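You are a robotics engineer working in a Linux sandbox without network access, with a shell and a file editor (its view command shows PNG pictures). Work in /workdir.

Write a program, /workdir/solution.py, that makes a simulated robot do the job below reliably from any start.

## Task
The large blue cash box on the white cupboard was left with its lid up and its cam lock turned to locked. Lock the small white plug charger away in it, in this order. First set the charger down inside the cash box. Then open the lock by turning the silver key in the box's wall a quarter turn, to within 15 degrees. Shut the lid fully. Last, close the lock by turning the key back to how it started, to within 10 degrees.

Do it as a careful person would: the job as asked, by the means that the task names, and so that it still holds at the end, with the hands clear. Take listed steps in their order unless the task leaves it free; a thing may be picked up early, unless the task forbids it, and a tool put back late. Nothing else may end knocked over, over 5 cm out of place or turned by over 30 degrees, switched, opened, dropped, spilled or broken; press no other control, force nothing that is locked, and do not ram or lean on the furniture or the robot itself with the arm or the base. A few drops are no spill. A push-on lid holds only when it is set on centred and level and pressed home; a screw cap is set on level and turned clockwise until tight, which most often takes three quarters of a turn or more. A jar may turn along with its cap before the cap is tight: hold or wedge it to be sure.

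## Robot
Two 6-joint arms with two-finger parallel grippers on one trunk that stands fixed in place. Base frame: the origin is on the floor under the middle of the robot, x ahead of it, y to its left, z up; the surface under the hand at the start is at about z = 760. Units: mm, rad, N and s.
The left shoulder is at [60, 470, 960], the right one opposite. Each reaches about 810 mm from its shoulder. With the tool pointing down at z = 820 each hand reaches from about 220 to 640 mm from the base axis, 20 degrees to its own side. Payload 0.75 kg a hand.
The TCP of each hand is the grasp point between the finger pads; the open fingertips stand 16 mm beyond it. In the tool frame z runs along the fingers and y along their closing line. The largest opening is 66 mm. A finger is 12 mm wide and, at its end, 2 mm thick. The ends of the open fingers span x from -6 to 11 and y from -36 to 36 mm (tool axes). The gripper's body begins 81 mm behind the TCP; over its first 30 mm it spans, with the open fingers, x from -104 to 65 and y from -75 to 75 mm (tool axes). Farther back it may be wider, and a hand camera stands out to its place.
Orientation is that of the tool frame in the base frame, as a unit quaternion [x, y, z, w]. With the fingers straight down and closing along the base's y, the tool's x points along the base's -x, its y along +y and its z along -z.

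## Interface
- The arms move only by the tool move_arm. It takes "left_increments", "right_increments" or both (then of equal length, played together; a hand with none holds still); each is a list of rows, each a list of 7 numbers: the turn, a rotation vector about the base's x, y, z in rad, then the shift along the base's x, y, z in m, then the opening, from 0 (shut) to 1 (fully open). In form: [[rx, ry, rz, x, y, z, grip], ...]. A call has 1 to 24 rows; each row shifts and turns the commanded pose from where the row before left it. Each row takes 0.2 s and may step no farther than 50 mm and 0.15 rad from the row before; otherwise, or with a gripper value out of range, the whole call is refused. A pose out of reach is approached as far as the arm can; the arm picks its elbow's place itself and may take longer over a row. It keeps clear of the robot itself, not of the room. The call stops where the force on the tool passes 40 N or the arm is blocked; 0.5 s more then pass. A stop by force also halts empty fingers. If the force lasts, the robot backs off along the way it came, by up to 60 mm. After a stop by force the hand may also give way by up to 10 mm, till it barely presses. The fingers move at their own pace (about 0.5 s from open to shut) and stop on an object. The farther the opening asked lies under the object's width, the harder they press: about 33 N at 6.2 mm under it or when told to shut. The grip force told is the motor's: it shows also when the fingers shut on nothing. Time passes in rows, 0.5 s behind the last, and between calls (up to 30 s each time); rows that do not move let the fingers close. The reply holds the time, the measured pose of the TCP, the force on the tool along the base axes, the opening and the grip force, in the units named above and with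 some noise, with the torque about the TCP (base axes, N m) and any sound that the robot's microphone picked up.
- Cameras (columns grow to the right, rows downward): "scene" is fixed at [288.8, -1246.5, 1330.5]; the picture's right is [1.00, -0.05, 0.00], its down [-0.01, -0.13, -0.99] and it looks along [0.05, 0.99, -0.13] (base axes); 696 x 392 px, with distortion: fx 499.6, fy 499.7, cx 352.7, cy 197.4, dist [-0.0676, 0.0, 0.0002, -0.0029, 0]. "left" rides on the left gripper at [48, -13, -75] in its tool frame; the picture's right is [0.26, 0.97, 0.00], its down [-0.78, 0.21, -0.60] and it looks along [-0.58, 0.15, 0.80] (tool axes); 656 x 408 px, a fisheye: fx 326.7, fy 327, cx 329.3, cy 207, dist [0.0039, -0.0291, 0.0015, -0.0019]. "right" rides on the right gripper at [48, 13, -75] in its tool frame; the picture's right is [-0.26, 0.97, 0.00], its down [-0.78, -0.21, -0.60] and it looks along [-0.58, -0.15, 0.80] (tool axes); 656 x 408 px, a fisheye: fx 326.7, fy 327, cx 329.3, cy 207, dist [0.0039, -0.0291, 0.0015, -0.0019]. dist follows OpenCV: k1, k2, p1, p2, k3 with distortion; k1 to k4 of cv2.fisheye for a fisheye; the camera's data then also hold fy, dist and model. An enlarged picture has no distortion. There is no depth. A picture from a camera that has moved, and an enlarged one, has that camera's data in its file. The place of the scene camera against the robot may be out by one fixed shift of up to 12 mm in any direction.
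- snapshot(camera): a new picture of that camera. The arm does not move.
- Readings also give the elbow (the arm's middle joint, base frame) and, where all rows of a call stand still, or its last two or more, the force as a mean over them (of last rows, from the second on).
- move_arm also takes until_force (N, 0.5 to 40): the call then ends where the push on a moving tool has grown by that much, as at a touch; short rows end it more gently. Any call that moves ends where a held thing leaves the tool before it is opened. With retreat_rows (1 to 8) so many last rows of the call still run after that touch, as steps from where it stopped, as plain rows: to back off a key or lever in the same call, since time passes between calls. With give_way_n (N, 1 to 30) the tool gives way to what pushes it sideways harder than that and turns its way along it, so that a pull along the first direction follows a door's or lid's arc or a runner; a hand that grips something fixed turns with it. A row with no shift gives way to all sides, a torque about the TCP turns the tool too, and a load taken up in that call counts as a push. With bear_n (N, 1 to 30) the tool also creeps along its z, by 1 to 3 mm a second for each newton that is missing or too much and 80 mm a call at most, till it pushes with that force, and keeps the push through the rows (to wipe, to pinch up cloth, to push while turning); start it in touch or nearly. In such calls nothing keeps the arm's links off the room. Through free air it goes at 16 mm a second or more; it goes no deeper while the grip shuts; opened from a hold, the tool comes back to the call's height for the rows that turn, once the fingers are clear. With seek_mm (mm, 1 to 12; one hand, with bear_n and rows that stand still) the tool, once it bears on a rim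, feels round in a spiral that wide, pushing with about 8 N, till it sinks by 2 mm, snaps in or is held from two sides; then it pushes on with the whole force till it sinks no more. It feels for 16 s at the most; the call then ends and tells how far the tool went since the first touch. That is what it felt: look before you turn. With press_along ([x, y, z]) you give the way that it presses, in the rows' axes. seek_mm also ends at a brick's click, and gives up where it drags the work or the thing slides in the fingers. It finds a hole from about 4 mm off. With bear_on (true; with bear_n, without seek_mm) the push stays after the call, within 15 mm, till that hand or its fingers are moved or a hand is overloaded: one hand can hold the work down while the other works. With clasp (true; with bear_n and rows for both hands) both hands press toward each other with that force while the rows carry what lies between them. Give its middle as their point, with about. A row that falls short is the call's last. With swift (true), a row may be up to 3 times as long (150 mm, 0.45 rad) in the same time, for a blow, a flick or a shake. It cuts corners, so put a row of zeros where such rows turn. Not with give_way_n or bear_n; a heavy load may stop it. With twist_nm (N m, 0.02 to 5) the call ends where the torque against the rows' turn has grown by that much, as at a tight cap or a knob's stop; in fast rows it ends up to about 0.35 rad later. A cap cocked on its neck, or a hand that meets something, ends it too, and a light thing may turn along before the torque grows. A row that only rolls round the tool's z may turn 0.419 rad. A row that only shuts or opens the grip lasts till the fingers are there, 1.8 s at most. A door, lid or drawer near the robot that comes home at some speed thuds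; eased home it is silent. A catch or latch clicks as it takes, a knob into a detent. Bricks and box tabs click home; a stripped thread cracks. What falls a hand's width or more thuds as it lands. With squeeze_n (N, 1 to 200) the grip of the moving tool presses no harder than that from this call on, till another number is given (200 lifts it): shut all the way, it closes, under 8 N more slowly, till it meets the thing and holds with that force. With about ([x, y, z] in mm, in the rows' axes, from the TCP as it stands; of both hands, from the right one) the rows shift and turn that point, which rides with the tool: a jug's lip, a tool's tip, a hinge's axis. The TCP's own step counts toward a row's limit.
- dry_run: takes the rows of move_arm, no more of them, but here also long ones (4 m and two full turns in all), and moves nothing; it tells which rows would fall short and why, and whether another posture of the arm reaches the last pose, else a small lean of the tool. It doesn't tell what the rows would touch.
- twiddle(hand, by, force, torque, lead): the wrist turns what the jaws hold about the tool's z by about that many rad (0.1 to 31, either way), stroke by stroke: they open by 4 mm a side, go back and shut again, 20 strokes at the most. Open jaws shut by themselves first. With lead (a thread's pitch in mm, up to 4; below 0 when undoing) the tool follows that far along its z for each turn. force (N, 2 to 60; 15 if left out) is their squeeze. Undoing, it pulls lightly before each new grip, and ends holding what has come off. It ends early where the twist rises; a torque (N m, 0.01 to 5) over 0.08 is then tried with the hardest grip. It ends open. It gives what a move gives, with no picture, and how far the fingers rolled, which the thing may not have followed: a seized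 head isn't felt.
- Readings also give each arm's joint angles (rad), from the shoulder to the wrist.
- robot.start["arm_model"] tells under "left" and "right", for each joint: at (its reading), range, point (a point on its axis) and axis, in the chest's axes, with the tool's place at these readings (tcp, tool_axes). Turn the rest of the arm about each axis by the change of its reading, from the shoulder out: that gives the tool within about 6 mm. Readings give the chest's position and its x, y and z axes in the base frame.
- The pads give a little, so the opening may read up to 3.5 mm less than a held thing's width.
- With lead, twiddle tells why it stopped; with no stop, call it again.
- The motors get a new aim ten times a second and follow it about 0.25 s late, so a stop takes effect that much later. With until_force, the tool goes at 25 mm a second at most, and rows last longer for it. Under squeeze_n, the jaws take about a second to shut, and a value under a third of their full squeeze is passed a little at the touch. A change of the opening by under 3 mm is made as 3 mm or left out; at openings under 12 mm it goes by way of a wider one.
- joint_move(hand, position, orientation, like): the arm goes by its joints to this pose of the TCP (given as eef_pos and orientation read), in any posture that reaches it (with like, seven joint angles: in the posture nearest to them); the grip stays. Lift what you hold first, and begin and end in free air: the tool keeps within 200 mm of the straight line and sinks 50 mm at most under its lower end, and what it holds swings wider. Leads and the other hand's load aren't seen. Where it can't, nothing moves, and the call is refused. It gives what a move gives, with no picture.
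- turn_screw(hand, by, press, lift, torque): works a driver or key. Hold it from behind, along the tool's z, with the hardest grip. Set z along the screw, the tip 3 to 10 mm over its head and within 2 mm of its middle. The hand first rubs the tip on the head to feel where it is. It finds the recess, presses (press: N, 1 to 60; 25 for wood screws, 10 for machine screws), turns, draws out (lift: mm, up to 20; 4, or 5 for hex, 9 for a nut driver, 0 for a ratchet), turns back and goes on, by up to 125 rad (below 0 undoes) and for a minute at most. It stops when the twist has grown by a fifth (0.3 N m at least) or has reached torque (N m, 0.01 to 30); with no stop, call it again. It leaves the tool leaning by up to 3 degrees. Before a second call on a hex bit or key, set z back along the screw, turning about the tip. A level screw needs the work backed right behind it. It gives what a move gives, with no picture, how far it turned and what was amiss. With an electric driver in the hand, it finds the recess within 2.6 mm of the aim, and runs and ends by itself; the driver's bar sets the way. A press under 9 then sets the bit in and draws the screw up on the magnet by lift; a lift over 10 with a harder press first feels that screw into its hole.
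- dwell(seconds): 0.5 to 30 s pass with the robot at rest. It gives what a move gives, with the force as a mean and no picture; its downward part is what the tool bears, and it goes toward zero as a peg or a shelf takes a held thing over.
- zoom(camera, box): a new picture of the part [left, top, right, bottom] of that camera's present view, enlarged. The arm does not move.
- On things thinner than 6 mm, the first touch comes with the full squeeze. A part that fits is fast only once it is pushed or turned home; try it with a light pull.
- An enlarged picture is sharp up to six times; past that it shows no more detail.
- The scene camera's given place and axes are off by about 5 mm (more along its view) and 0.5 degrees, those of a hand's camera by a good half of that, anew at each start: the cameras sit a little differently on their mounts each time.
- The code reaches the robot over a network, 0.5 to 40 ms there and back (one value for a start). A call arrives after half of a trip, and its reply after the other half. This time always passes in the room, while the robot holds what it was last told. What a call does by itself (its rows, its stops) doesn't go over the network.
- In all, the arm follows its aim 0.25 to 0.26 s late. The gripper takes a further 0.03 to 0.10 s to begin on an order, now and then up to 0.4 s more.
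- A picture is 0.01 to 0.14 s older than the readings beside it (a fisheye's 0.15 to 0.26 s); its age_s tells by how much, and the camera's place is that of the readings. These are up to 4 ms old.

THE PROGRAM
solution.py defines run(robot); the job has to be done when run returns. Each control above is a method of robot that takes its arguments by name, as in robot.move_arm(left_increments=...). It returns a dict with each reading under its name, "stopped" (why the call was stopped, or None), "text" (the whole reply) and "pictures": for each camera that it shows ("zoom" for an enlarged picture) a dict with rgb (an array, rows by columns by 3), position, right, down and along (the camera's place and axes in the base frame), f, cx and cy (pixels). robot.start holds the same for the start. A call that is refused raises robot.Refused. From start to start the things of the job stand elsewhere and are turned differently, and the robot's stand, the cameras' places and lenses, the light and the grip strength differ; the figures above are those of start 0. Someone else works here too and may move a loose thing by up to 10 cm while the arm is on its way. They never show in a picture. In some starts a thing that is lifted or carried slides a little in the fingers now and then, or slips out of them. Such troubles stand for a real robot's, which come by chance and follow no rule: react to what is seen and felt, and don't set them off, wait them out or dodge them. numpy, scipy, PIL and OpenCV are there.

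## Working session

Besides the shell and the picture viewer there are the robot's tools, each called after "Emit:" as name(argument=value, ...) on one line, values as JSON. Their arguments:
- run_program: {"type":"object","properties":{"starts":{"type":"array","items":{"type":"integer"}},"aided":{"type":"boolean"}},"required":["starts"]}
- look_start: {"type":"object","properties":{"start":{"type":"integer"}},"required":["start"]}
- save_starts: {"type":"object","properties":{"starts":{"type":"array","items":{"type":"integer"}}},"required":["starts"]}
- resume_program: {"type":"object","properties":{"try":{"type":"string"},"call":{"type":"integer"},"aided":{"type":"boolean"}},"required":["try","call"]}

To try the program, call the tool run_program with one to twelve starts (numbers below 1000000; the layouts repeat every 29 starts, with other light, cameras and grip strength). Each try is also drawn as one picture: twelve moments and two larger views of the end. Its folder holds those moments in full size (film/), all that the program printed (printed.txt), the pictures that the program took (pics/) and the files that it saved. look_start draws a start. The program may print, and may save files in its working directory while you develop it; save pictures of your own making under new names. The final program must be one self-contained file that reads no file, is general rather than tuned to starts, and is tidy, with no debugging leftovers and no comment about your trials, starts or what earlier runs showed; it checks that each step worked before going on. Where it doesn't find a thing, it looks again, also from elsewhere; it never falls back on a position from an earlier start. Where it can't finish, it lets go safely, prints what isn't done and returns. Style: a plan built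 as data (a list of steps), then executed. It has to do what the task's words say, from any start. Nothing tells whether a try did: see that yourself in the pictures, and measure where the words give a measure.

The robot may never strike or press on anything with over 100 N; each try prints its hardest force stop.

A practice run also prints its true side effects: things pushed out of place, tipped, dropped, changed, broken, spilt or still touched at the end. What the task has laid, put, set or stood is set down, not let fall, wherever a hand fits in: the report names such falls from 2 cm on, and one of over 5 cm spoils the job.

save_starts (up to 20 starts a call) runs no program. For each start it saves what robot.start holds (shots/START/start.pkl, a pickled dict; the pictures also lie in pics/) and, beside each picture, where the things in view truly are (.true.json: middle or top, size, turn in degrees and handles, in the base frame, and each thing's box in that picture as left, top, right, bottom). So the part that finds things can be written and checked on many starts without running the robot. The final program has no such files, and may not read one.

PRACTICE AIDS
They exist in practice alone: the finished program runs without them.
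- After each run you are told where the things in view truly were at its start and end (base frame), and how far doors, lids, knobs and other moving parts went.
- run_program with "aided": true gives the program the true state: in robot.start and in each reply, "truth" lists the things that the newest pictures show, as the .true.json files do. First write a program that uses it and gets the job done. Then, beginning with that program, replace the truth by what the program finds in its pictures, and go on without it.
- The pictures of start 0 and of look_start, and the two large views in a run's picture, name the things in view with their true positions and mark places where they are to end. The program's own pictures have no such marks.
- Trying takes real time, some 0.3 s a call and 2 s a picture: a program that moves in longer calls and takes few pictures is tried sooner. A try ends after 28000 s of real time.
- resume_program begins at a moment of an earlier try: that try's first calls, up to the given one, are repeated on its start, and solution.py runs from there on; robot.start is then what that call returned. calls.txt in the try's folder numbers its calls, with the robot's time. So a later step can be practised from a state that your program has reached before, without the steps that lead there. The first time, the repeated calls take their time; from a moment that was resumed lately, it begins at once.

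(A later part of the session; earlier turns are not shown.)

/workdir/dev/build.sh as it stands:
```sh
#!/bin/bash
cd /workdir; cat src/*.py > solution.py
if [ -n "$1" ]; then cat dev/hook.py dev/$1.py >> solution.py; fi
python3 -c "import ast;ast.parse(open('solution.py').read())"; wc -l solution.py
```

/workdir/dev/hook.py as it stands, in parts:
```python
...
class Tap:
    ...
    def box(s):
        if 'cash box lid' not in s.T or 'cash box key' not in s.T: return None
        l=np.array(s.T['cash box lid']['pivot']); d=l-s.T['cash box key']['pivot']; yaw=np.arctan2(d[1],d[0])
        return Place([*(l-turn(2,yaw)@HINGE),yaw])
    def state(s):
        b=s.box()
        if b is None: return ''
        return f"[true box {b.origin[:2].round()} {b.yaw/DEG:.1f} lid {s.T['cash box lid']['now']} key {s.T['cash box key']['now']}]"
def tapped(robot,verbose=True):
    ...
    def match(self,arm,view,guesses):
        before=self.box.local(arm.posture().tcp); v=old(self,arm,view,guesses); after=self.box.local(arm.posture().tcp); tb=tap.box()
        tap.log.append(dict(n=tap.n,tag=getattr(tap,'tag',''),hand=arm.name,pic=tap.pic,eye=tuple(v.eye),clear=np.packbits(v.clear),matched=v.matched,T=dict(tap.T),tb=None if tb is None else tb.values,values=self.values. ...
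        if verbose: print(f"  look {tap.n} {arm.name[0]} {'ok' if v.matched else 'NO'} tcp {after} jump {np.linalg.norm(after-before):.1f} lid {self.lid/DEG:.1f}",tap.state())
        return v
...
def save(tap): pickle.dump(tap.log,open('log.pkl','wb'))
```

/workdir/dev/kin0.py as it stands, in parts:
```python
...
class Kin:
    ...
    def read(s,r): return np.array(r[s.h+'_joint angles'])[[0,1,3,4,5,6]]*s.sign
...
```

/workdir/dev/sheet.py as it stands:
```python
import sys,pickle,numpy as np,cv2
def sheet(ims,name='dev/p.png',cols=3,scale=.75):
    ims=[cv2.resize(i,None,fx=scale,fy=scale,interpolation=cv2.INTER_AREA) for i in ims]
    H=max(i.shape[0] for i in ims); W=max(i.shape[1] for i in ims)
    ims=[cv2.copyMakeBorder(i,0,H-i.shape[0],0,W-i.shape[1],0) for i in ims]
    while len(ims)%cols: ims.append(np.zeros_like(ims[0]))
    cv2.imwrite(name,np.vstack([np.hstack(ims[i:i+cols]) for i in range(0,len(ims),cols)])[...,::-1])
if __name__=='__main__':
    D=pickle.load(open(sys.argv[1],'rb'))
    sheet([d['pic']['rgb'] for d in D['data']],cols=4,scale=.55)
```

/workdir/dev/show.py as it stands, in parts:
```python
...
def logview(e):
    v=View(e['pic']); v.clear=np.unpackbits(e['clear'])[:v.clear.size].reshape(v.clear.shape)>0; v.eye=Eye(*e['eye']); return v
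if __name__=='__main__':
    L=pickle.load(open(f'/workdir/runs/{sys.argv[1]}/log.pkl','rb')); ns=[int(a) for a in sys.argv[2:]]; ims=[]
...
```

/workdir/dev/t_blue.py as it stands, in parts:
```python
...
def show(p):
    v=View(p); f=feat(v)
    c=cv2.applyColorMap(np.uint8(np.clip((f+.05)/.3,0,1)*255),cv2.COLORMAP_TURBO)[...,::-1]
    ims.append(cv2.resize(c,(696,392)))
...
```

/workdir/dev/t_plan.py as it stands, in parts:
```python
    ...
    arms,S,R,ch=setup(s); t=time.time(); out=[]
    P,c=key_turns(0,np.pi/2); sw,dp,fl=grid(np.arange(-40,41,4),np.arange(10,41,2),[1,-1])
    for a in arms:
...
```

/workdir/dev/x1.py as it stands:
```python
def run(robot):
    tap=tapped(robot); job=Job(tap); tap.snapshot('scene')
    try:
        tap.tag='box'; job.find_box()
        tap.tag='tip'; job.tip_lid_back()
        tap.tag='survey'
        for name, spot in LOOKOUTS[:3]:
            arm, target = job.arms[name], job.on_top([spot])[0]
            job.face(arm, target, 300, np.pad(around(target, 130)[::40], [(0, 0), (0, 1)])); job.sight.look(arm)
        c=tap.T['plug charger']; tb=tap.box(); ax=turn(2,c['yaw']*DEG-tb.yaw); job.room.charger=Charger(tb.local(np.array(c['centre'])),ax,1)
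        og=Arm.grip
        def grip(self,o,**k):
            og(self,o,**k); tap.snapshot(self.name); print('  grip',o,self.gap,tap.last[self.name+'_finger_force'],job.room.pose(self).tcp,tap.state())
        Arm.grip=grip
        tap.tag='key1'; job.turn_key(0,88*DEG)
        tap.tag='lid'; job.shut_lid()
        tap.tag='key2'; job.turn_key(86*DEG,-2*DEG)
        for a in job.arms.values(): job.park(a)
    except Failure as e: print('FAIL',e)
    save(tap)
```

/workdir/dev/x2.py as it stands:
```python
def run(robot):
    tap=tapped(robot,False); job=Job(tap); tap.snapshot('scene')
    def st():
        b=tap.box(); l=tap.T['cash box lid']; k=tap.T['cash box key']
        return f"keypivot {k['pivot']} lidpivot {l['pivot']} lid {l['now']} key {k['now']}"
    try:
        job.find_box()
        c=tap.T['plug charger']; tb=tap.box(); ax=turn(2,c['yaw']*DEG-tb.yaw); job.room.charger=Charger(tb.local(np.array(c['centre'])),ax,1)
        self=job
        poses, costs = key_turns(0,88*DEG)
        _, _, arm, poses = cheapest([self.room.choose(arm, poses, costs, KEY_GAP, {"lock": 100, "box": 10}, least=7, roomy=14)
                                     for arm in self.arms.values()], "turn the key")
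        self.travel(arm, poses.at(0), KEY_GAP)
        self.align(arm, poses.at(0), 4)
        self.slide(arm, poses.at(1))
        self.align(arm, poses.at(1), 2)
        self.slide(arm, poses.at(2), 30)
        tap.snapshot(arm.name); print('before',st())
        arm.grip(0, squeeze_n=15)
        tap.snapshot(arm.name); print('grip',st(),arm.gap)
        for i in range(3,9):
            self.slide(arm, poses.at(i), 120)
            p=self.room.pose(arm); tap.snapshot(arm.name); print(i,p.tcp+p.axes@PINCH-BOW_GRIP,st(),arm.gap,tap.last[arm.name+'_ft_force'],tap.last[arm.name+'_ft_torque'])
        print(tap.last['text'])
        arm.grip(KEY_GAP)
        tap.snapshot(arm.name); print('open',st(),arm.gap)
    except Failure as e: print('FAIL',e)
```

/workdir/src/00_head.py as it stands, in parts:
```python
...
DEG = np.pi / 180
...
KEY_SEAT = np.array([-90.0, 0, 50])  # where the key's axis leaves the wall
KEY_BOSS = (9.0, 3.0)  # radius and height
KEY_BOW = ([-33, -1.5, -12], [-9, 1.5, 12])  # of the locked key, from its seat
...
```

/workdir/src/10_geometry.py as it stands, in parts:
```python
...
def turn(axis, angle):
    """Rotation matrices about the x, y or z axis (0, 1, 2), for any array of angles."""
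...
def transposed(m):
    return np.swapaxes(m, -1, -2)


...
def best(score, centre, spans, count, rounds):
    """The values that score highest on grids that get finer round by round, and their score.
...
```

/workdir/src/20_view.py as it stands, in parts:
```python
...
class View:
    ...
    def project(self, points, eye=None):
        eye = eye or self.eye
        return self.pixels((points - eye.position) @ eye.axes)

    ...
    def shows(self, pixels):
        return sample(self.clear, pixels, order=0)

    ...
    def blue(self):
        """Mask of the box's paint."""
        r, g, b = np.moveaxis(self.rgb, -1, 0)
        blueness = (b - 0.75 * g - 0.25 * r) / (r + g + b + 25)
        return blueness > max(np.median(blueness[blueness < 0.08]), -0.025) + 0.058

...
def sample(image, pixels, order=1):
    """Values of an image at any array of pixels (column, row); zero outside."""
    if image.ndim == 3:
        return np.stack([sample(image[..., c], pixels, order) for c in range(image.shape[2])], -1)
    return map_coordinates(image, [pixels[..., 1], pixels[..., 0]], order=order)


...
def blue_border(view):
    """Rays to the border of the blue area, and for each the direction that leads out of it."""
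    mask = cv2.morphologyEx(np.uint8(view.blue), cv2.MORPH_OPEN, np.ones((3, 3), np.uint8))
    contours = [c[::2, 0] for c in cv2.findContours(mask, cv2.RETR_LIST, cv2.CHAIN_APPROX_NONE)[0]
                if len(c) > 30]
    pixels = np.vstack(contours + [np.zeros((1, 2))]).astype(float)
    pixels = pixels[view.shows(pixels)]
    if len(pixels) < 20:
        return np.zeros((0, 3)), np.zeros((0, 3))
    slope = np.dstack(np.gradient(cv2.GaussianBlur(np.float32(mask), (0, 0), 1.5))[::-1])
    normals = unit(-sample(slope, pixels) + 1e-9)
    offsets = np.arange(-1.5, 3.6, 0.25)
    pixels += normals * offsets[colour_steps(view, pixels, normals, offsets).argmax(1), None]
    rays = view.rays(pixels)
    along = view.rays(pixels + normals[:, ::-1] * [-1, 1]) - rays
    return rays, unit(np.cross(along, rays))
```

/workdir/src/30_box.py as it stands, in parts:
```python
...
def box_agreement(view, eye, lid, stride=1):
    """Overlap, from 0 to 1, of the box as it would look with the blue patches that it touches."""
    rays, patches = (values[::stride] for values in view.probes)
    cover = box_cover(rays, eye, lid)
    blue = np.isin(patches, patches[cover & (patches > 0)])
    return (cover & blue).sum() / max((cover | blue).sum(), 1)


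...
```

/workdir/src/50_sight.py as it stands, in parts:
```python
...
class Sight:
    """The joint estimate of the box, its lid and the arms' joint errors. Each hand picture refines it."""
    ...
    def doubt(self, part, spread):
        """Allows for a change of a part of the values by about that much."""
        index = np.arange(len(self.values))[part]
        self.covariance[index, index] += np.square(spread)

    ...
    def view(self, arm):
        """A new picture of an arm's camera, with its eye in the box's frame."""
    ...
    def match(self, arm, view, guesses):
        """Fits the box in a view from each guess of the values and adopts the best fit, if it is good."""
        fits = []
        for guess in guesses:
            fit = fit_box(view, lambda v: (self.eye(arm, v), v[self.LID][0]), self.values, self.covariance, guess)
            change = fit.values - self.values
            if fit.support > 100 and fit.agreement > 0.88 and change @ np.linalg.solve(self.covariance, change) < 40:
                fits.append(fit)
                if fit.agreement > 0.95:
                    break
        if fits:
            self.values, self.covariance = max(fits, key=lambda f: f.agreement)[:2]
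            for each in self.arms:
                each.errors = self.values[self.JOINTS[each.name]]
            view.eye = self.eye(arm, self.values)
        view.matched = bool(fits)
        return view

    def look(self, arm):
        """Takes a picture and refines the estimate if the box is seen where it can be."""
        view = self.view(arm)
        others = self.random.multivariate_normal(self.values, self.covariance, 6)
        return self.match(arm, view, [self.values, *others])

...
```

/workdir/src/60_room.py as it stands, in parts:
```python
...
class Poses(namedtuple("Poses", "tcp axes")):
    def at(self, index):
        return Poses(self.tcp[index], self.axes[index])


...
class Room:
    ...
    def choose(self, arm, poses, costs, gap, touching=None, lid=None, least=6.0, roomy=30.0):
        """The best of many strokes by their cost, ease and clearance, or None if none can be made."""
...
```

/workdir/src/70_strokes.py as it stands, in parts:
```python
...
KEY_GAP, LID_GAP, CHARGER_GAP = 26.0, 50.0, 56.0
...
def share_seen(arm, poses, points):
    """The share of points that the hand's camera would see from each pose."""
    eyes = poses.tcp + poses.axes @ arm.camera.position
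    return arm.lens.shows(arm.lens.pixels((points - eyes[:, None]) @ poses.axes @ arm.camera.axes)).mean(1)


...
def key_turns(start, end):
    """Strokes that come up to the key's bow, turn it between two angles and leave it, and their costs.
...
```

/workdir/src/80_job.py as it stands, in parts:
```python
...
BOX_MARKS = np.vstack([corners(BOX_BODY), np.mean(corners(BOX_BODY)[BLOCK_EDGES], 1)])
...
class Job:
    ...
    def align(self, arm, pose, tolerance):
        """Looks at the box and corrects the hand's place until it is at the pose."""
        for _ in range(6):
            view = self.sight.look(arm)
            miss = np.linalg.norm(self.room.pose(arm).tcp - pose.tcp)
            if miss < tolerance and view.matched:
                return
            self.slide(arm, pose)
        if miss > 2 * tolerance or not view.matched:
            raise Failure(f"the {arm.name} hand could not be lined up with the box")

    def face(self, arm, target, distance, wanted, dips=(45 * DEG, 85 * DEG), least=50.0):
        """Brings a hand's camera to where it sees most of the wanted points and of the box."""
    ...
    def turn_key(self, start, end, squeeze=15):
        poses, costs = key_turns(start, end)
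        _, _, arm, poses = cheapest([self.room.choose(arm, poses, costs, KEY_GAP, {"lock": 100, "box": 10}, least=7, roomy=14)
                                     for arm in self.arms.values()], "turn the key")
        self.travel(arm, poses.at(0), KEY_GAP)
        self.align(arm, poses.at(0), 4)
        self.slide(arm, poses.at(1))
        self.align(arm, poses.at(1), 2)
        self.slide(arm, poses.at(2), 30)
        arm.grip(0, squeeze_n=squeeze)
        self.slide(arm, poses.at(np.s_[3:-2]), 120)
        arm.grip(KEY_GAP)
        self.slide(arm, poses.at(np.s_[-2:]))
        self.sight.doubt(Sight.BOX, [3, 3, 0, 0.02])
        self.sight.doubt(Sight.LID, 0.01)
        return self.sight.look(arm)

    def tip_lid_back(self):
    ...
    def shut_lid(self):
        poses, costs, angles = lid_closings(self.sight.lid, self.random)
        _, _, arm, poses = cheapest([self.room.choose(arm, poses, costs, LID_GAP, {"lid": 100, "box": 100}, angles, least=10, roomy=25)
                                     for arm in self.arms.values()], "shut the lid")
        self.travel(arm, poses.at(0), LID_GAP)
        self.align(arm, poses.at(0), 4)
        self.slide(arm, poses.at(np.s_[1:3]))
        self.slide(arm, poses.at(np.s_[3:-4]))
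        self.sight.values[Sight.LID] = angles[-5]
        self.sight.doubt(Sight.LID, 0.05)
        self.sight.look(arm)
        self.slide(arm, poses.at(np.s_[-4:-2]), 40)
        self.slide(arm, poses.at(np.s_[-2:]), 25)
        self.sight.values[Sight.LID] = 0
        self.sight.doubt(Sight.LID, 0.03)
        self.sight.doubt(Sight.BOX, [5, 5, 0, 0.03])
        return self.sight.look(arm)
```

View /workdir/dev/p.png

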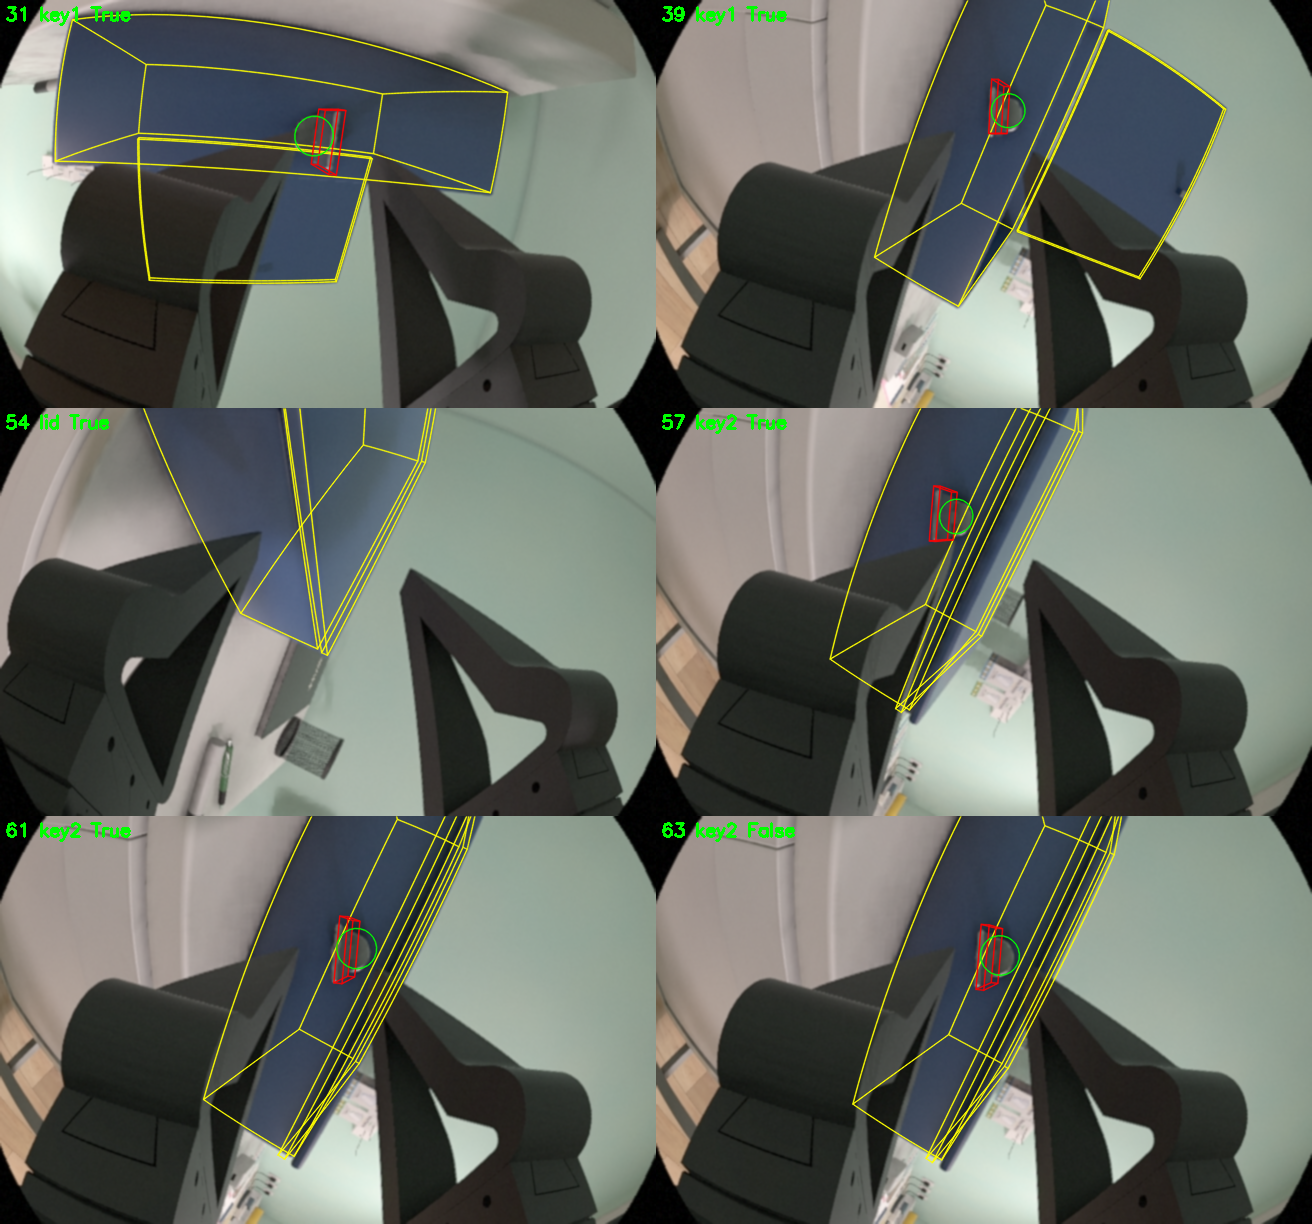

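```bash
cd /workdir && cat > dev/t_key0.py <<'EOF'
exec(open('/workdir/dev/show.py').read().split("if __name__")[0])
ims=[]
for run in ('012_start0','014_start0','014_start12'):
    for e in pickle.load(open(f'/workdir/runs/{run}/log.pkl','rb')):
        if e['tag'].startswith('key') and e['n'] not in (17,19,25,27,65,67,69):
            v=logview(e); c=np.int32(v.project(KEY_SEAT-12*X)); im=np.uint8(255*(e['pic']['rgb']/255)**.7)
            m=np.uint8(v.blue)[...,None]*np.uint8([0,0,255])
            cr=[cv2.resize(cv2.getRectSubPix(i,(90,90),tuple(map(float,c))),None,fx=2.4,fy=2.4,interpolation=cv2.INTER_CUBIC) for i in (im,m)]
            cv2.putText(cr[0],f"{e['n']} {e['T']['cash box key']['now']}",(5,20),0,.6,(0,255,0),2); ims.append(np.hstack(cr))
sheet(ims,cols=3,scale=1)
EOF
python3 dev/t_key0.py
```

```text
(no output)
```

View /workdir/dev/p.png

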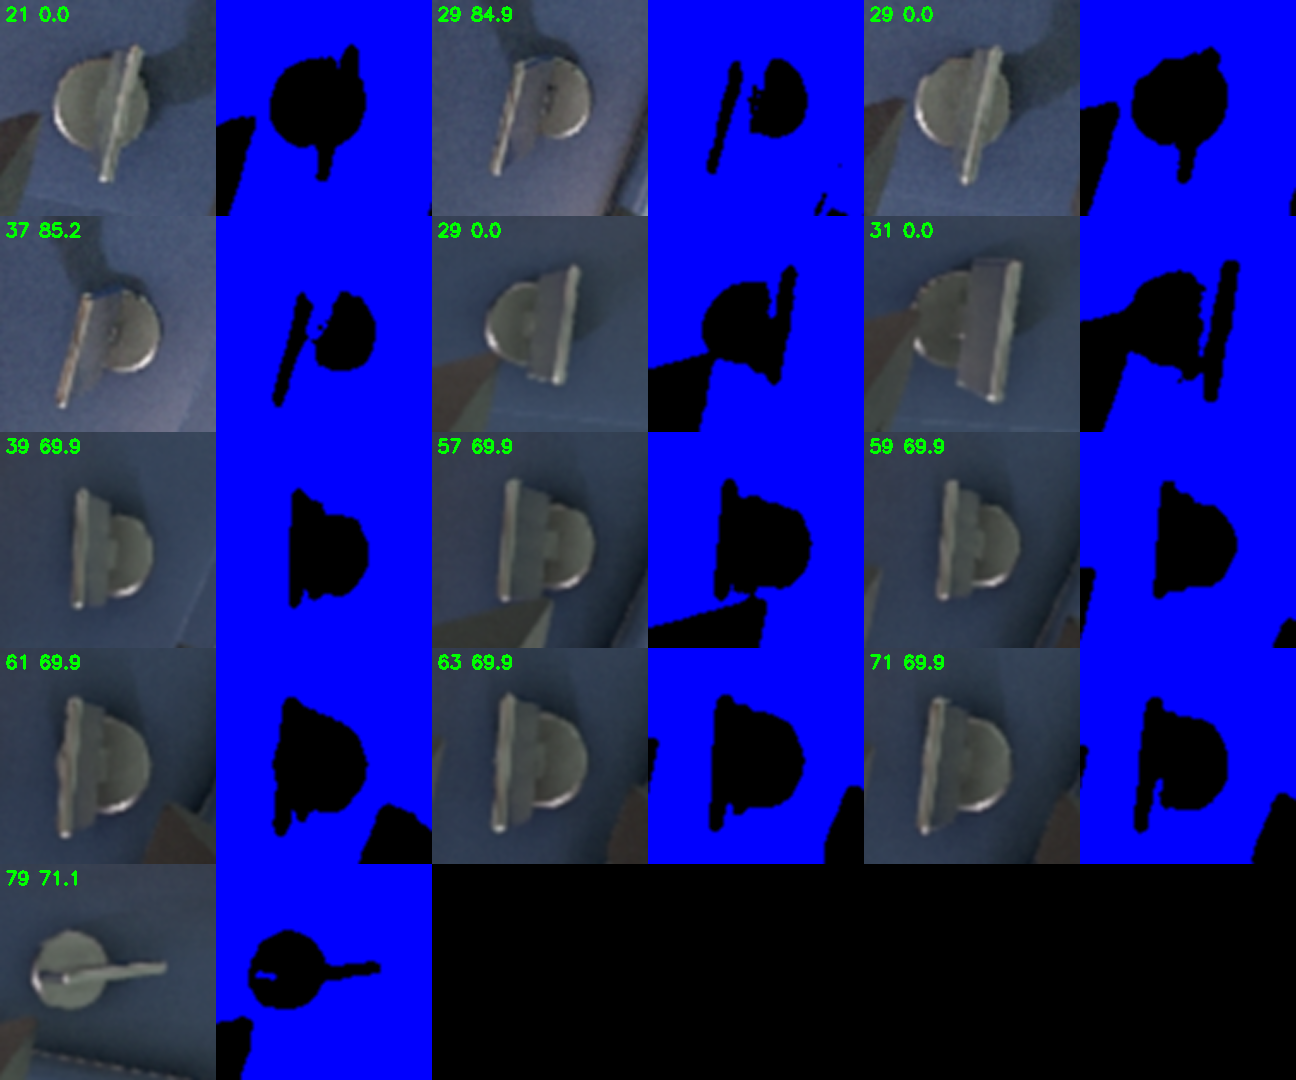

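```bash
cd /workdir && python3 dev/show.py 014_start0 7 13 37 41 && cp dev/p.png dev/p1.png && python3 dev/show.py 014_start12 7 13 42 50
```

```text
(no output)
```

View /workdir/dev/p1.png

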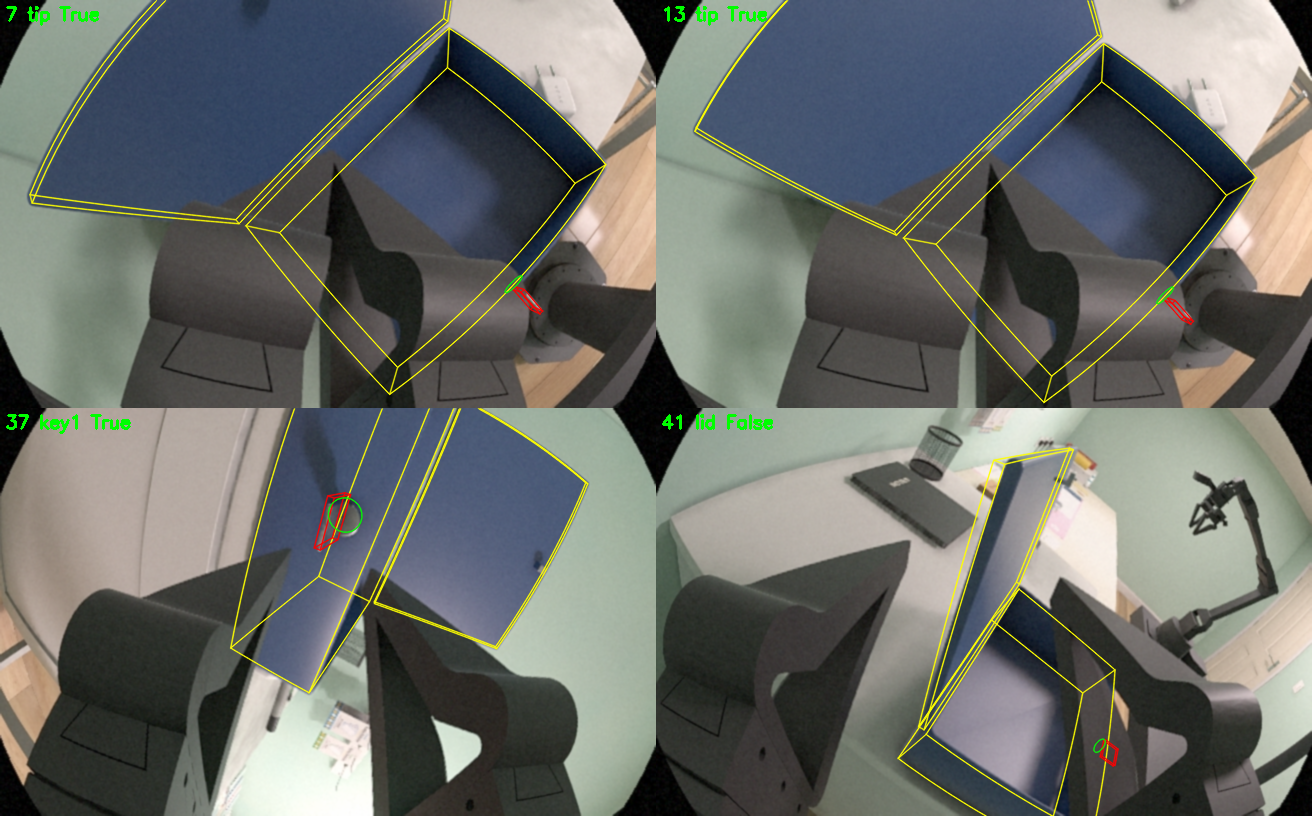

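```bash
cd /workdir && cat > src/33_key.py <<'EOF'

# ---------------------------------------------------------------- the key in a picture

Key = namedtuple("Key", "angle shift score")


def key_probes():
    """Pairs of points on the key's silver and just beside it: round the bow's outer edge and round the boss."""
    (x, _, low), (_, _, high) = KEY_BOW
    bow = [[[x, 0, z], [x, side, z]] for z in np.linspace(low + 2, high - 2, 8) for side in (-3.2, 3.2)]
    ends = [[[x, 0, end * (high - 1.5)], [x, 0, end * (high + 2)]] for end in (-1, -1, 1, 1)]
    radius, height = KEY_BOSS
    boss = [[[-height, 0, radius - 1.5], [-height / 2, 0, radius + 2]] @ turn(0, angle)
            for angle in np.arange(15, 360, 30) * DEG]
    return np.array(bow + ends + boss)


def match_key(view):
    """The key's angle and its shift from where the view's eye puts it."""
    red, probes = np.log(view.rgb[..., 0] + 10), key_probes()

    def contrast(values, _):
        points = probes @ transposed(turn(0, values[:, None, 0])) + KEY_SEAT + (values * [0, 1, 1])[:, None, None]
        pixels = view.project(points)
        levels = sample(red, pixels)
        return (np.tanh((levels[..., 0] - levels[..., 1]) / 0.4) * view.shows(pixels).all(-1)).mean(1)

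    values, score = best(contrast, [45 * DEG, 0, 0], [60 * DEG, 9, 9], 21, 2)
    return Key(values[0], values * [0, 1, 1], score)
EOF
cat > dev/t_key1.py <<'EOF'
exec(open('/workdir/dev/show.py').read().split("if __name__")[0])
for run in sys.argv[1:]:
    for e in pickle.load(open(f'/workdir/runs/{run}/log.pkl','rb')):
        if e['tag'].startswith('key'):
            v=logview(e); t=time.time(); k=match_key(v); print(run,e['n'],e['matched'],f"true {e['T']['cash box key']['now']} est {k.angle/DEG:.1f} shift {k.shift[1:]} score {k.score:.2f} {time.time()-t:.2f}")
EOF
python3 dev/t_key1.py 012_start0 014_start0 014_start12
```

```text
012_start0 17 True true 0.0 est 0.0 shift [-1.57  0.23] score 0.85 0.20
012_start0 19 True true 0.0 est 1.5 shift [-1.46  0.11] score 0.87 0.16
012_start0 21 True true 0.0 est -1.5 shift [-1.35 -0.22] score 0.87 0.16
012_start0 29 False true 84.9 est 84.0 shift [1.01 0.11] score 0.73 0.15
014_start0 25 True true 0.0 est -0.7 shift [-1.57  0.23] score 0.77 0.16
014_start0 27 True true 0.0 est -0.7 shift [-1.57  0.11] score 0.89 0.16
014_start0 29 True true 0.0 est 1.5 shift [-1.91 -0.34] score 0.81 0.16
014_start0 37 True true 85.2 est 84.0 shift [-2.36  1.01] score 0.75 0.15
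014_start12 27 True true 0.0 est -0.7 shift [-1.35 -1.12] score 0.75 0.16
014_start12 29 True true 0.0 est 0.8 shift [-1.8   0.11] score 0.68 0.15
014_start12 31 True true 0.0 est -1.5 shift [-1.91 -0.22] score 0.65 0.16
014_start12 39 True true 69.9 est 71.2 shift [-2.7   0.68] score 0.77 0.15
014_start12 57 True true 69.9 est 71.2 shift [-0.45  1.35] score 0.66 0.15
014_start12 59 True true 69.9 est 66.8 shift [-0.67  0.34] score 0.79 0.18
014_start12 61 True true 69.9 est 69.0 shift [-2.02 -1.24] score 0.80 0.16
014_start12 63 False true 69.9 est 67.5 shift [-1.01 -0.79] score 0.81 0.16
014_start12 65 False true 69.9 est 66.8 shift [-1.57 -0.34] score 0.82 0.16
014_start12 67 False true 69.9 est 69.8 shift [-1.69 -1.12] score 0.80 0.16
014_start12 69 True true 69.9 est 69.8 shift [-1.69 -1.69] score 0.78 0.16
014_start12 71 True true 69.9 est 70.5 shift [-1.91 -1.57] score 0.82 0.16
014_start12 79 False true 71.1 est 66.8 shift [-6.3   1.46] score 0.77 0.16
```

```bash
cd /workdir && ls runs/014_start12/pics | grep png | tr '\n' ' '; sed -n 68,80p runs/014_start12/calls.txt; python3 -c "
import sys,glob; sys.path.insert(0,'dev')
from sheet import *
F=sorted(glob.glob('runs/014_start12/pics/*_left.png')); print(F[-5:])
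sheet([np.uint8(255*(cv2.imread(f)[...,::-1]/255)**.7) for f in F[-4:]],cols=2,scale=1)"
```

```text
000_left.png 000_right.png 000_scene.png 001_scene.png 002_scene.png 005_left.png 008_left.png 010_left.png 012_left.png 017_left.png 020_left.png 026_right.png 028_right.png 034_left.png 036_left.png 039_left.png 042_left.png 046_left.png 048_left.png 052_left.png 054_left.png 056_left.png 063_left.png 068_left.png 072_left.png 075_left.png 077_left.png 079_left.png 081_left.png 083_left.png 086_left.png 088_left.png 091_left.png 095_left.png 097_left.png 68 120.2 s move_arm
69 120.2 s snapshot
70 121.6 s move_arm
71 121.6 s snapshot
72 123.8 s move_arm
73 125.9 s move_arm
74 125.9 s snapshot
75 130.9 s move_arm
76 132.2 s move_arm
77 132.2 s snapshot
78 134.2 s move_arm
79 134.2 s snapshot
80 140.0 s move_arm
['runs/014_start12/pics/086_left.png', 'runs/014_start12/pics/088_left.png', 'runs/014_start12/pics/091_left.png', 'runs/014_start12/pics/095_left.png', 'runs/014_start12/pics/097_left.png']
```

View /workdir/dev/p.png

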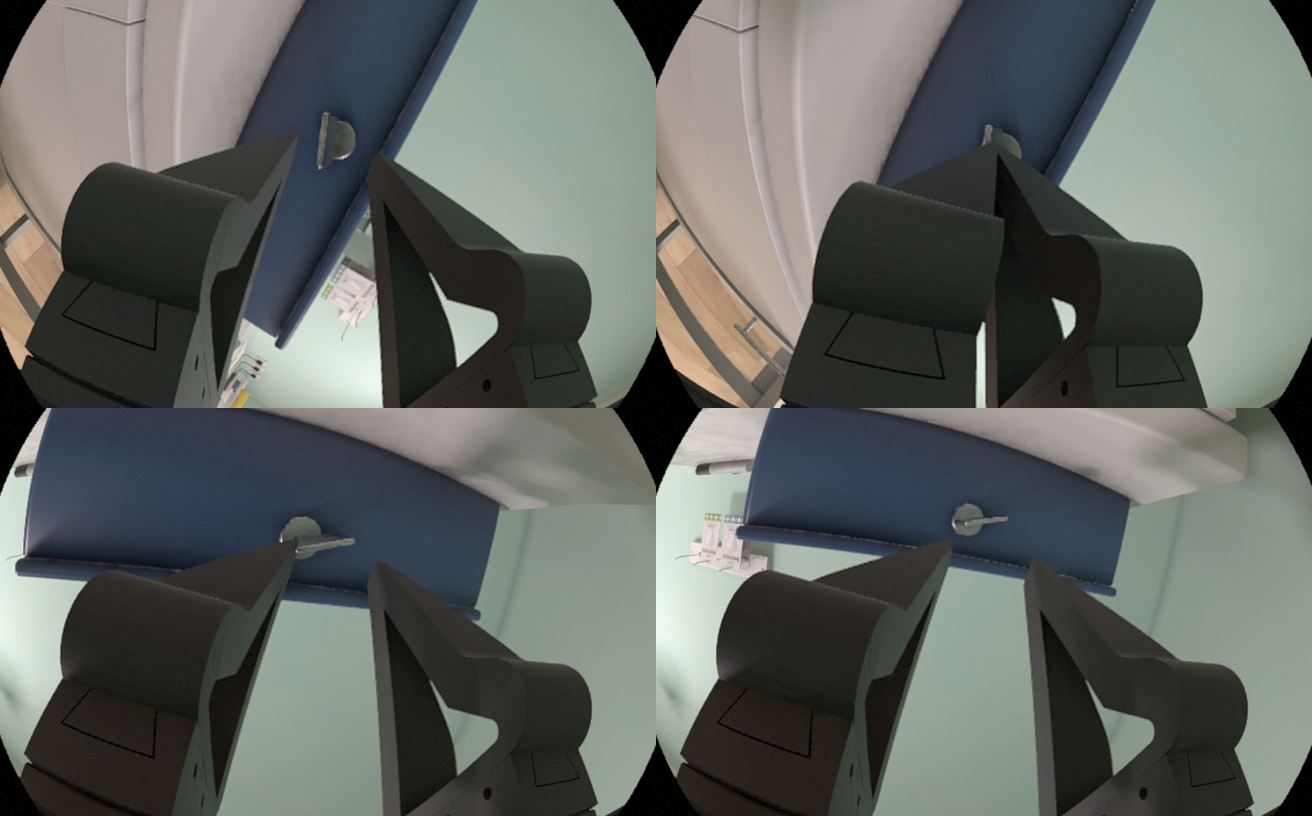

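```bash
cd /workdir && python3 - <<'EOF'
p='src/20_view.py'; s=open(p).read()
s=s.replace('''    mask = cv2.morphologyEx(np.uint8(view.blue), cv2.MORPH_OPEN, np.ones((3, 3), np.uint8))
''','''    mask = cv2.morphologyEx(np.uint8(view.blue), cv2.MORPH_OPEN, np.ones((3, 3), np.uint8))
    mask = cv2.morphologyEx(mask, cv2.MORPH_CLOSE, cv2.getStructuringElement(cv2.MORPH_ELLIPSE, (13, 13)))
''')
open(p,'w').write(s)
p='src/30_box.py'; s=open(p).read()
s=s.replace('''    """Overlap, from 0 to 1, of the box as it would look with the blue patches that it touches."""''','''    """Overlap, from 0 to 1, of the box as it would look with the blue patches that it touches.

    Glare turns the paint pale, so what is missing in the blue counts less than what is too much.
    """''')
s=s.replace("return (cover & blue).sum() / max((cover | blue).sum(), 1)","return (cover & blue).sum() / max(blue.sum() + 0.25 * (cover & ~blue).sum(), 1)")
open(p,'w').write(s)
p='src/50_sight.py'; s=open(p).read()
s=s.replace("fit.agreement > 0.88","fit.agreement > 0.8").replace("fit.agreement > 0.95","fit.agreement > 0.97")
open(p,'w').write(s)
p='src/80_job.py'; s=open(p).read()
s=s.replace('''            if miss < tolerance and view.matched:
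                return
''','''            if miss < tolerance and view.matched:
                return view
''').replace('''could not be lined up with the box")
''','''could not be lined up with the box")
        return view
''')
s=s.replace('''        poses, costs = key_turns(start, end)
''','''        poses, costs = key_turns(start, end + np.sign(end - start) * 12 * DEG)
''').replace('''        self.align(arm, poses.at(1), 2)
''','''        key = match_key(self.align(arm, poses.at(1), 3))
        print("  key", key, "swing", np.arctan2(*poses.axes[0, 1::-1, 2]) / DEG)
        poses = poses._replace(tcp=poses.tcp + key.shift)
''').replace('''        self.sight.doubt(Sight.LID, 0.01)
        return self.sight.look(arm)
''','''        self.sight.doubt(Sight.LID, 0.01)
        return match_key(self.sight.look(arm))
''').replace("self.sight.doubt(Sight.BOX, [5, 5, 0, 0.03])","self.sight.doubt(Sight.BOX, [3, 3, 0, 0.02])")
s=s.replace('''self.room.choose(arm, poses, costs, LID_GAP,''','''self.room.choose(arm, poses, costs + 2 * (1 - share_seen(arm, poses.at(np.s_[:, 0]), BOX_MARKS)), LID_GAP,''')
open(p,'w').write(s)
p='dev/hook.py'; s=open(p).read()
s=s.replace("before=self.box.local","prior=(self.values.copy(),self.covariance.copy()); before=self.box.local").replace("tap.log.append(dict(","tap.log.append(dict(prior=prior,")
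open(p,'w').write(s)
p='dev/x1.py'; s=open(p).read()
s=s.replace("tapped(robot)","tapped(robot,False)").replace("job.turn_key(0,88*DEG)","k=job.turn_key(0,90*DEG); print('KEY',round(k.angle/DEG,1),round(k.score,2),tap.state())").replace("job.shut_lid()","v=job.shut_lid(); print('LID',v.matched,round(job.sight.lid/DEG,1),tap.state())").replace("job.turn_key(86*DEG,-2*DEG)","k=job.turn_key(k.angle,0); print('KEY',round(k.angle/DEG,1),round(k.score,2),tap.state())")
s=s.replace("    save(tap)","    save(tap); print('unmatched',[(e['n'],e['tag']) for e in tap.log if not e['matched']])")
open(p,'w').write(s)
EOF
sed -i 's/key_turns(0,np.pi\/2)/key_turns(*map(lambda a: float(a)*DEG,sys.argv[1:]))/; /lid_closings/,/az {np/d' dev/t_plan.py; python3 dev/t_plan.py 0 102 > /tmp/a; python3 dev/t_plan.py 90 -12 > /tmp/b; paste /tmp/a <(cut -d' ' -f5- /tmp/b) | cut -c1-220; dev/build.sh x1
```

```text
0 [510. 228.] 2 l 1.8 sw0 dip20 f1 q2 2.34 q4 1.01 r none 0.1	l 1.9 sw4 dip22 f1 q2 2.28 q4 1.04 r 10.4 sw40 dip24 f1 q2 0.45 q4 0.57 0.1
1 [550. 228.] 15 l 1.8 sw0 dip20 f1 q2 2.00 q4 1.15 r 6.2 sw28 dip28 f-1 q2 0.52 q4 0.50 0.1	l 1.8 sw0 dip22 f1 q2 1.99 q4 1.12 r 5.1 sw24 dip26 f1 q2 0.48 q4 0.56 0.1
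2 [523. 259.] 75 l 5.2 sw-24 dip22 f1 q2 0.62 q4 1.77 r 2.3 sw0 dip20 f1 q2 0.85 q4 0.48 0.1	l 5.2 sw-24 dip22 f1 q2 0.62 q4 1.77 r 2.3 sw0 dip20 f1 q2 0.85 q4 0.48 0.1
3 [554. 149.] 1 l 1.8 sw0 dip20 f1 q2 1.99 q4 0.99 r 4.8 sw20 dip28 f-1 q2 0.63 q4 0.90 0.1	l 1.8 sw0 dip22 f1 q2 1.98 q4 0.96 r 4.2 sw24 dip28 f-1 q2 0.76 q4 0.80 0.1
4 [560. 180.] 0 l 1.8 sw0 dip20 f1 q2 2.11 q4 0.93 r 6.6 sw36 dip28 f-1 q2 0.59 q4 0.61 0.1	l 1.9 sw0 dip22 f1 q2 2.10 q4 0.90 r 7.1 sw32 dip28 f-1 q2 0.45 q4 0.71 0.1
5 [485. 172.] -10 l 1.9 sw0 dip20 f1 q2 2.39 q4 0.93 r 7.0 sw40 dip28 f-1 q2 0.61 q4 0.84 0.1	l 1.9 sw4 dip22 f1 q2 2.34 q4 0.95 r 8.5 sw40 dip30 f-1 q2 0.55 q4 0.87 0.1
6 [495. 267.] 71 l 3.6 sw-16 dip22 f1 q2 0.80 q4 1.82 r 2.4 sw8 dip20 f1 q2 0.95 q4 0.48 0.1	l 3.6 sw-16 dip22 f1 q2 0.80 q4 1.82 r 2.3 sw8 dip22 f1 q2 0.92 q4 0.49 0.1
7 [549. 274.] 60 l 2.4 sw-8 dip22 f1 q2 0.90 q4 1.72 r 3.3 sw12 dip20 f1 q2 0.69 q4 0.38 0.1	l 2.4 sw-8 dip22 f1 q2 0.90 q4 1.72 r 3.1 sw12 dip20 f1 q2 0.69 q4 0.38 0.1
8 [626. 234.] 72 l 8.8 sw-36 dip20 f1 q2 0.54 q4 1.50 r none 0.0	l 8.6 sw-36 dip20 f1 q2 0.54 q4 1.50 r none 0.0
9 [610. 204.] -67 l 3.1 sw0 dip28 f-1 q2 1.73 q4 1.01 r none 0.1	l 3.1 sw0 dip28 f-1 q2 1.73 q4 1.01 r none 0.1
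10 [513. 203.] -77 l 3.1 sw0 dip28 f-1 q2 1.92 q4 1.16 r none 0.1	l 3.0 sw4 dip28 f-1 q2 1.98 q4 1.10 r none 0.1
11 [525. 180.] -1 l 1.8 sw0 dip20 f1 q2 2.20 q4 0.98 r 6.1 sw32 dip28 f-1 q2 0.60 q4 0.78 0.1	l 1.9 sw0 dip22 f1 q2 2.20 q4 0.95 r 6.1 sw32 dip30 f-1 q2 0.53 q4 0.80 0.1
12 [560. 257.] -26 l 2.9 sw16 dip20 f1 q2 2.51 q4 0.67 r none 0.1	l 2.7 sw20 dip22 f1 q2 2.48 q4 0.66 r none 0.1
13 [544. 215.] -79 l 3.1 sw0 dip28 f-1 q2 1.70 q4 1.25 r none 0.1	l 3.0 sw4 dip28 f-1 q2 1.78 q4 1.18 r none 0.1
14 [519. 253.] 22 l 1.8 sw0 dip20 f1 q2 1.97 q4 1.28 r 5.4 sw20 dip28 f-1 q2 0.51 q4 0.56 0.1	l 1.8 sw0 dip22 f1 q2 1.97 q4 1.26 r 4.3 sw20 dip26 f1 q2 0.59 q4 0.53 0.1
15 [544. 234.] 8 l 1.8 sw0 dip20 f1 q2 2.18 q4 1.03 r 9.2 sw40 dip24 f1 q2 0.48 q4 0.39 0.1	l 1.9 sw0 dip22 f1 q2 2.17 q4 1.00 r 9.7 sw36 dip22 f1 q2 0.44 q4 0.46 0.1
16 [543. 220.] -2 l 1.9 sw0 dip20 f1 q2 2.32 q4 0.89 r none 0.1	l 1.9 sw4 dip22 f1 q2 2.27 q4 0.91 r none 0.1
17 [560. 180.] 0 l 1.8 sw0 dip20 f1 q2 2.11 q4 0.93 r 6.6 sw36 dip28 f-1 q2 0.59 q4 0.61 0.1	l 1.9 sw0 dip22 f1 q2 2.10 q4 0.90 r 7.1 sw32 dip28 f-1 q2 0.45 q4 0.71 0.1
18 [548. 233.] 34 l 1.8 sw0 dip20 f1 q2 1.50 q4 1.46 r 3.7 sw4 dip28 f-1 q2 0.74 q4 0.54 0.1	l 1.8 sw0 dip22 f1 q2 1.50 q4 1.44 r 3.6 sw4 dip28 f-1 q2 0.74 q4 0.54 0.1
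19 [510. 232.] -9 l 2.0 sw0 dip20 f1 q2 2.52 q4 0.84 r none 0.1	l 2.0 sw4 dip22 f1 q2 2.48 q4 0.85 r none 0.1
20 [582. 211.] -6 l 1.9 sw0 dip20 f1 q2 2.26 q4 0.76 r none 0.1	l 1.9 sw4 dip22 f1 q2 2.21 q4 0.78 r none 0.1
21 [547. 221.] 10 l 1.8 sw0 dip20 f1 q2 2.09 q4 1.07 r 6.9 sw36 dip28 f-1 q2 0.57 q4 0.45 0.1	l 1.8 sw0 dip22 f1 q2 2.08 q4 1.05 r 6.6 sw28 dip24 f1 q2 0.49 q4 0.58 0.1
22 [478. 275.] -17 l 2.5 sw8 dip22 f1 q2 2.72 q4 0.77 r none 0.1	l 2.4 sw12 dip22 f1 q2 2.69 q4 0.83 r none 0.1
23 [534. 196.] -34 l 3.0 sw16 dip20 f1 q2 2.51 q4 0.63 r none 0.1	l 2.8 sw20 dip22 f1 q2 2.47 q4 0.63 r none 0.1
24 [510. 180.] 0 l 1.8 sw0 dip20 f1 q2 2.21 q4 1.03 r 5.6 sw28 dip28 f-1 q2 0.61 q4 0.85 0.1	l 1.9 sw0 dip22 f1 q2 2.20 q4 1.00 r 5.0 sw28 dip30 f-1 q2 0.55 q4 0.88 0.1
25 [500. 232.] 64 l 3.4 sw-16 dip22 f1 q2 0.82 q4 1.77 r 2.7 sw12 dip20 f1 q2 1.20 q4 0.43 0.1	l 3.4 sw-16 dip22 f1 q2 0.82 q4 1.77 r 2.4 sw16 dip22 f1 q2 1.13 q4 0.51 0.1
26 [510. 180.] 0 l 1.8 sw0 dip20 f1 q2 2.21 q4 1.03 r 5.6 sw28 dip28 f-1 q2 0.61 q4 0.85 0.1	l 1.9 sw0 dip22 f1 q2 2.20 q4 1.00 r 5.0 sw28 dip30 f-1 q2 0.55 q4 0.88 0.1
27 [538. 188.] -4 l 1.8 sw0 dip20 f1 q2 2.25 q4 0.91 r 7.6 sw40 dip28 f-1 q2 0.49 q4 0.66 0.1	l 1.9 sw4 dip22 f1 q2 2.19 q4 0.93 r 9.2 sw40 dip28 f-1 q2 0.49 q4 0.66 0.1
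28 [602. 229.] 54 l 2.8 sw-12 dip20 f1 q2 0.75 q4 1.61 r 3.3 sw12 dip20 f1 q2 0.79 q4 0.33 0.1	l 2.8 sw-12 dip22 f1 q2 0.74 q4 1.60 r 2.9 sw16 dip20 f1 q2 0.73 q4 0.43 0.1
1119 solution.py
```

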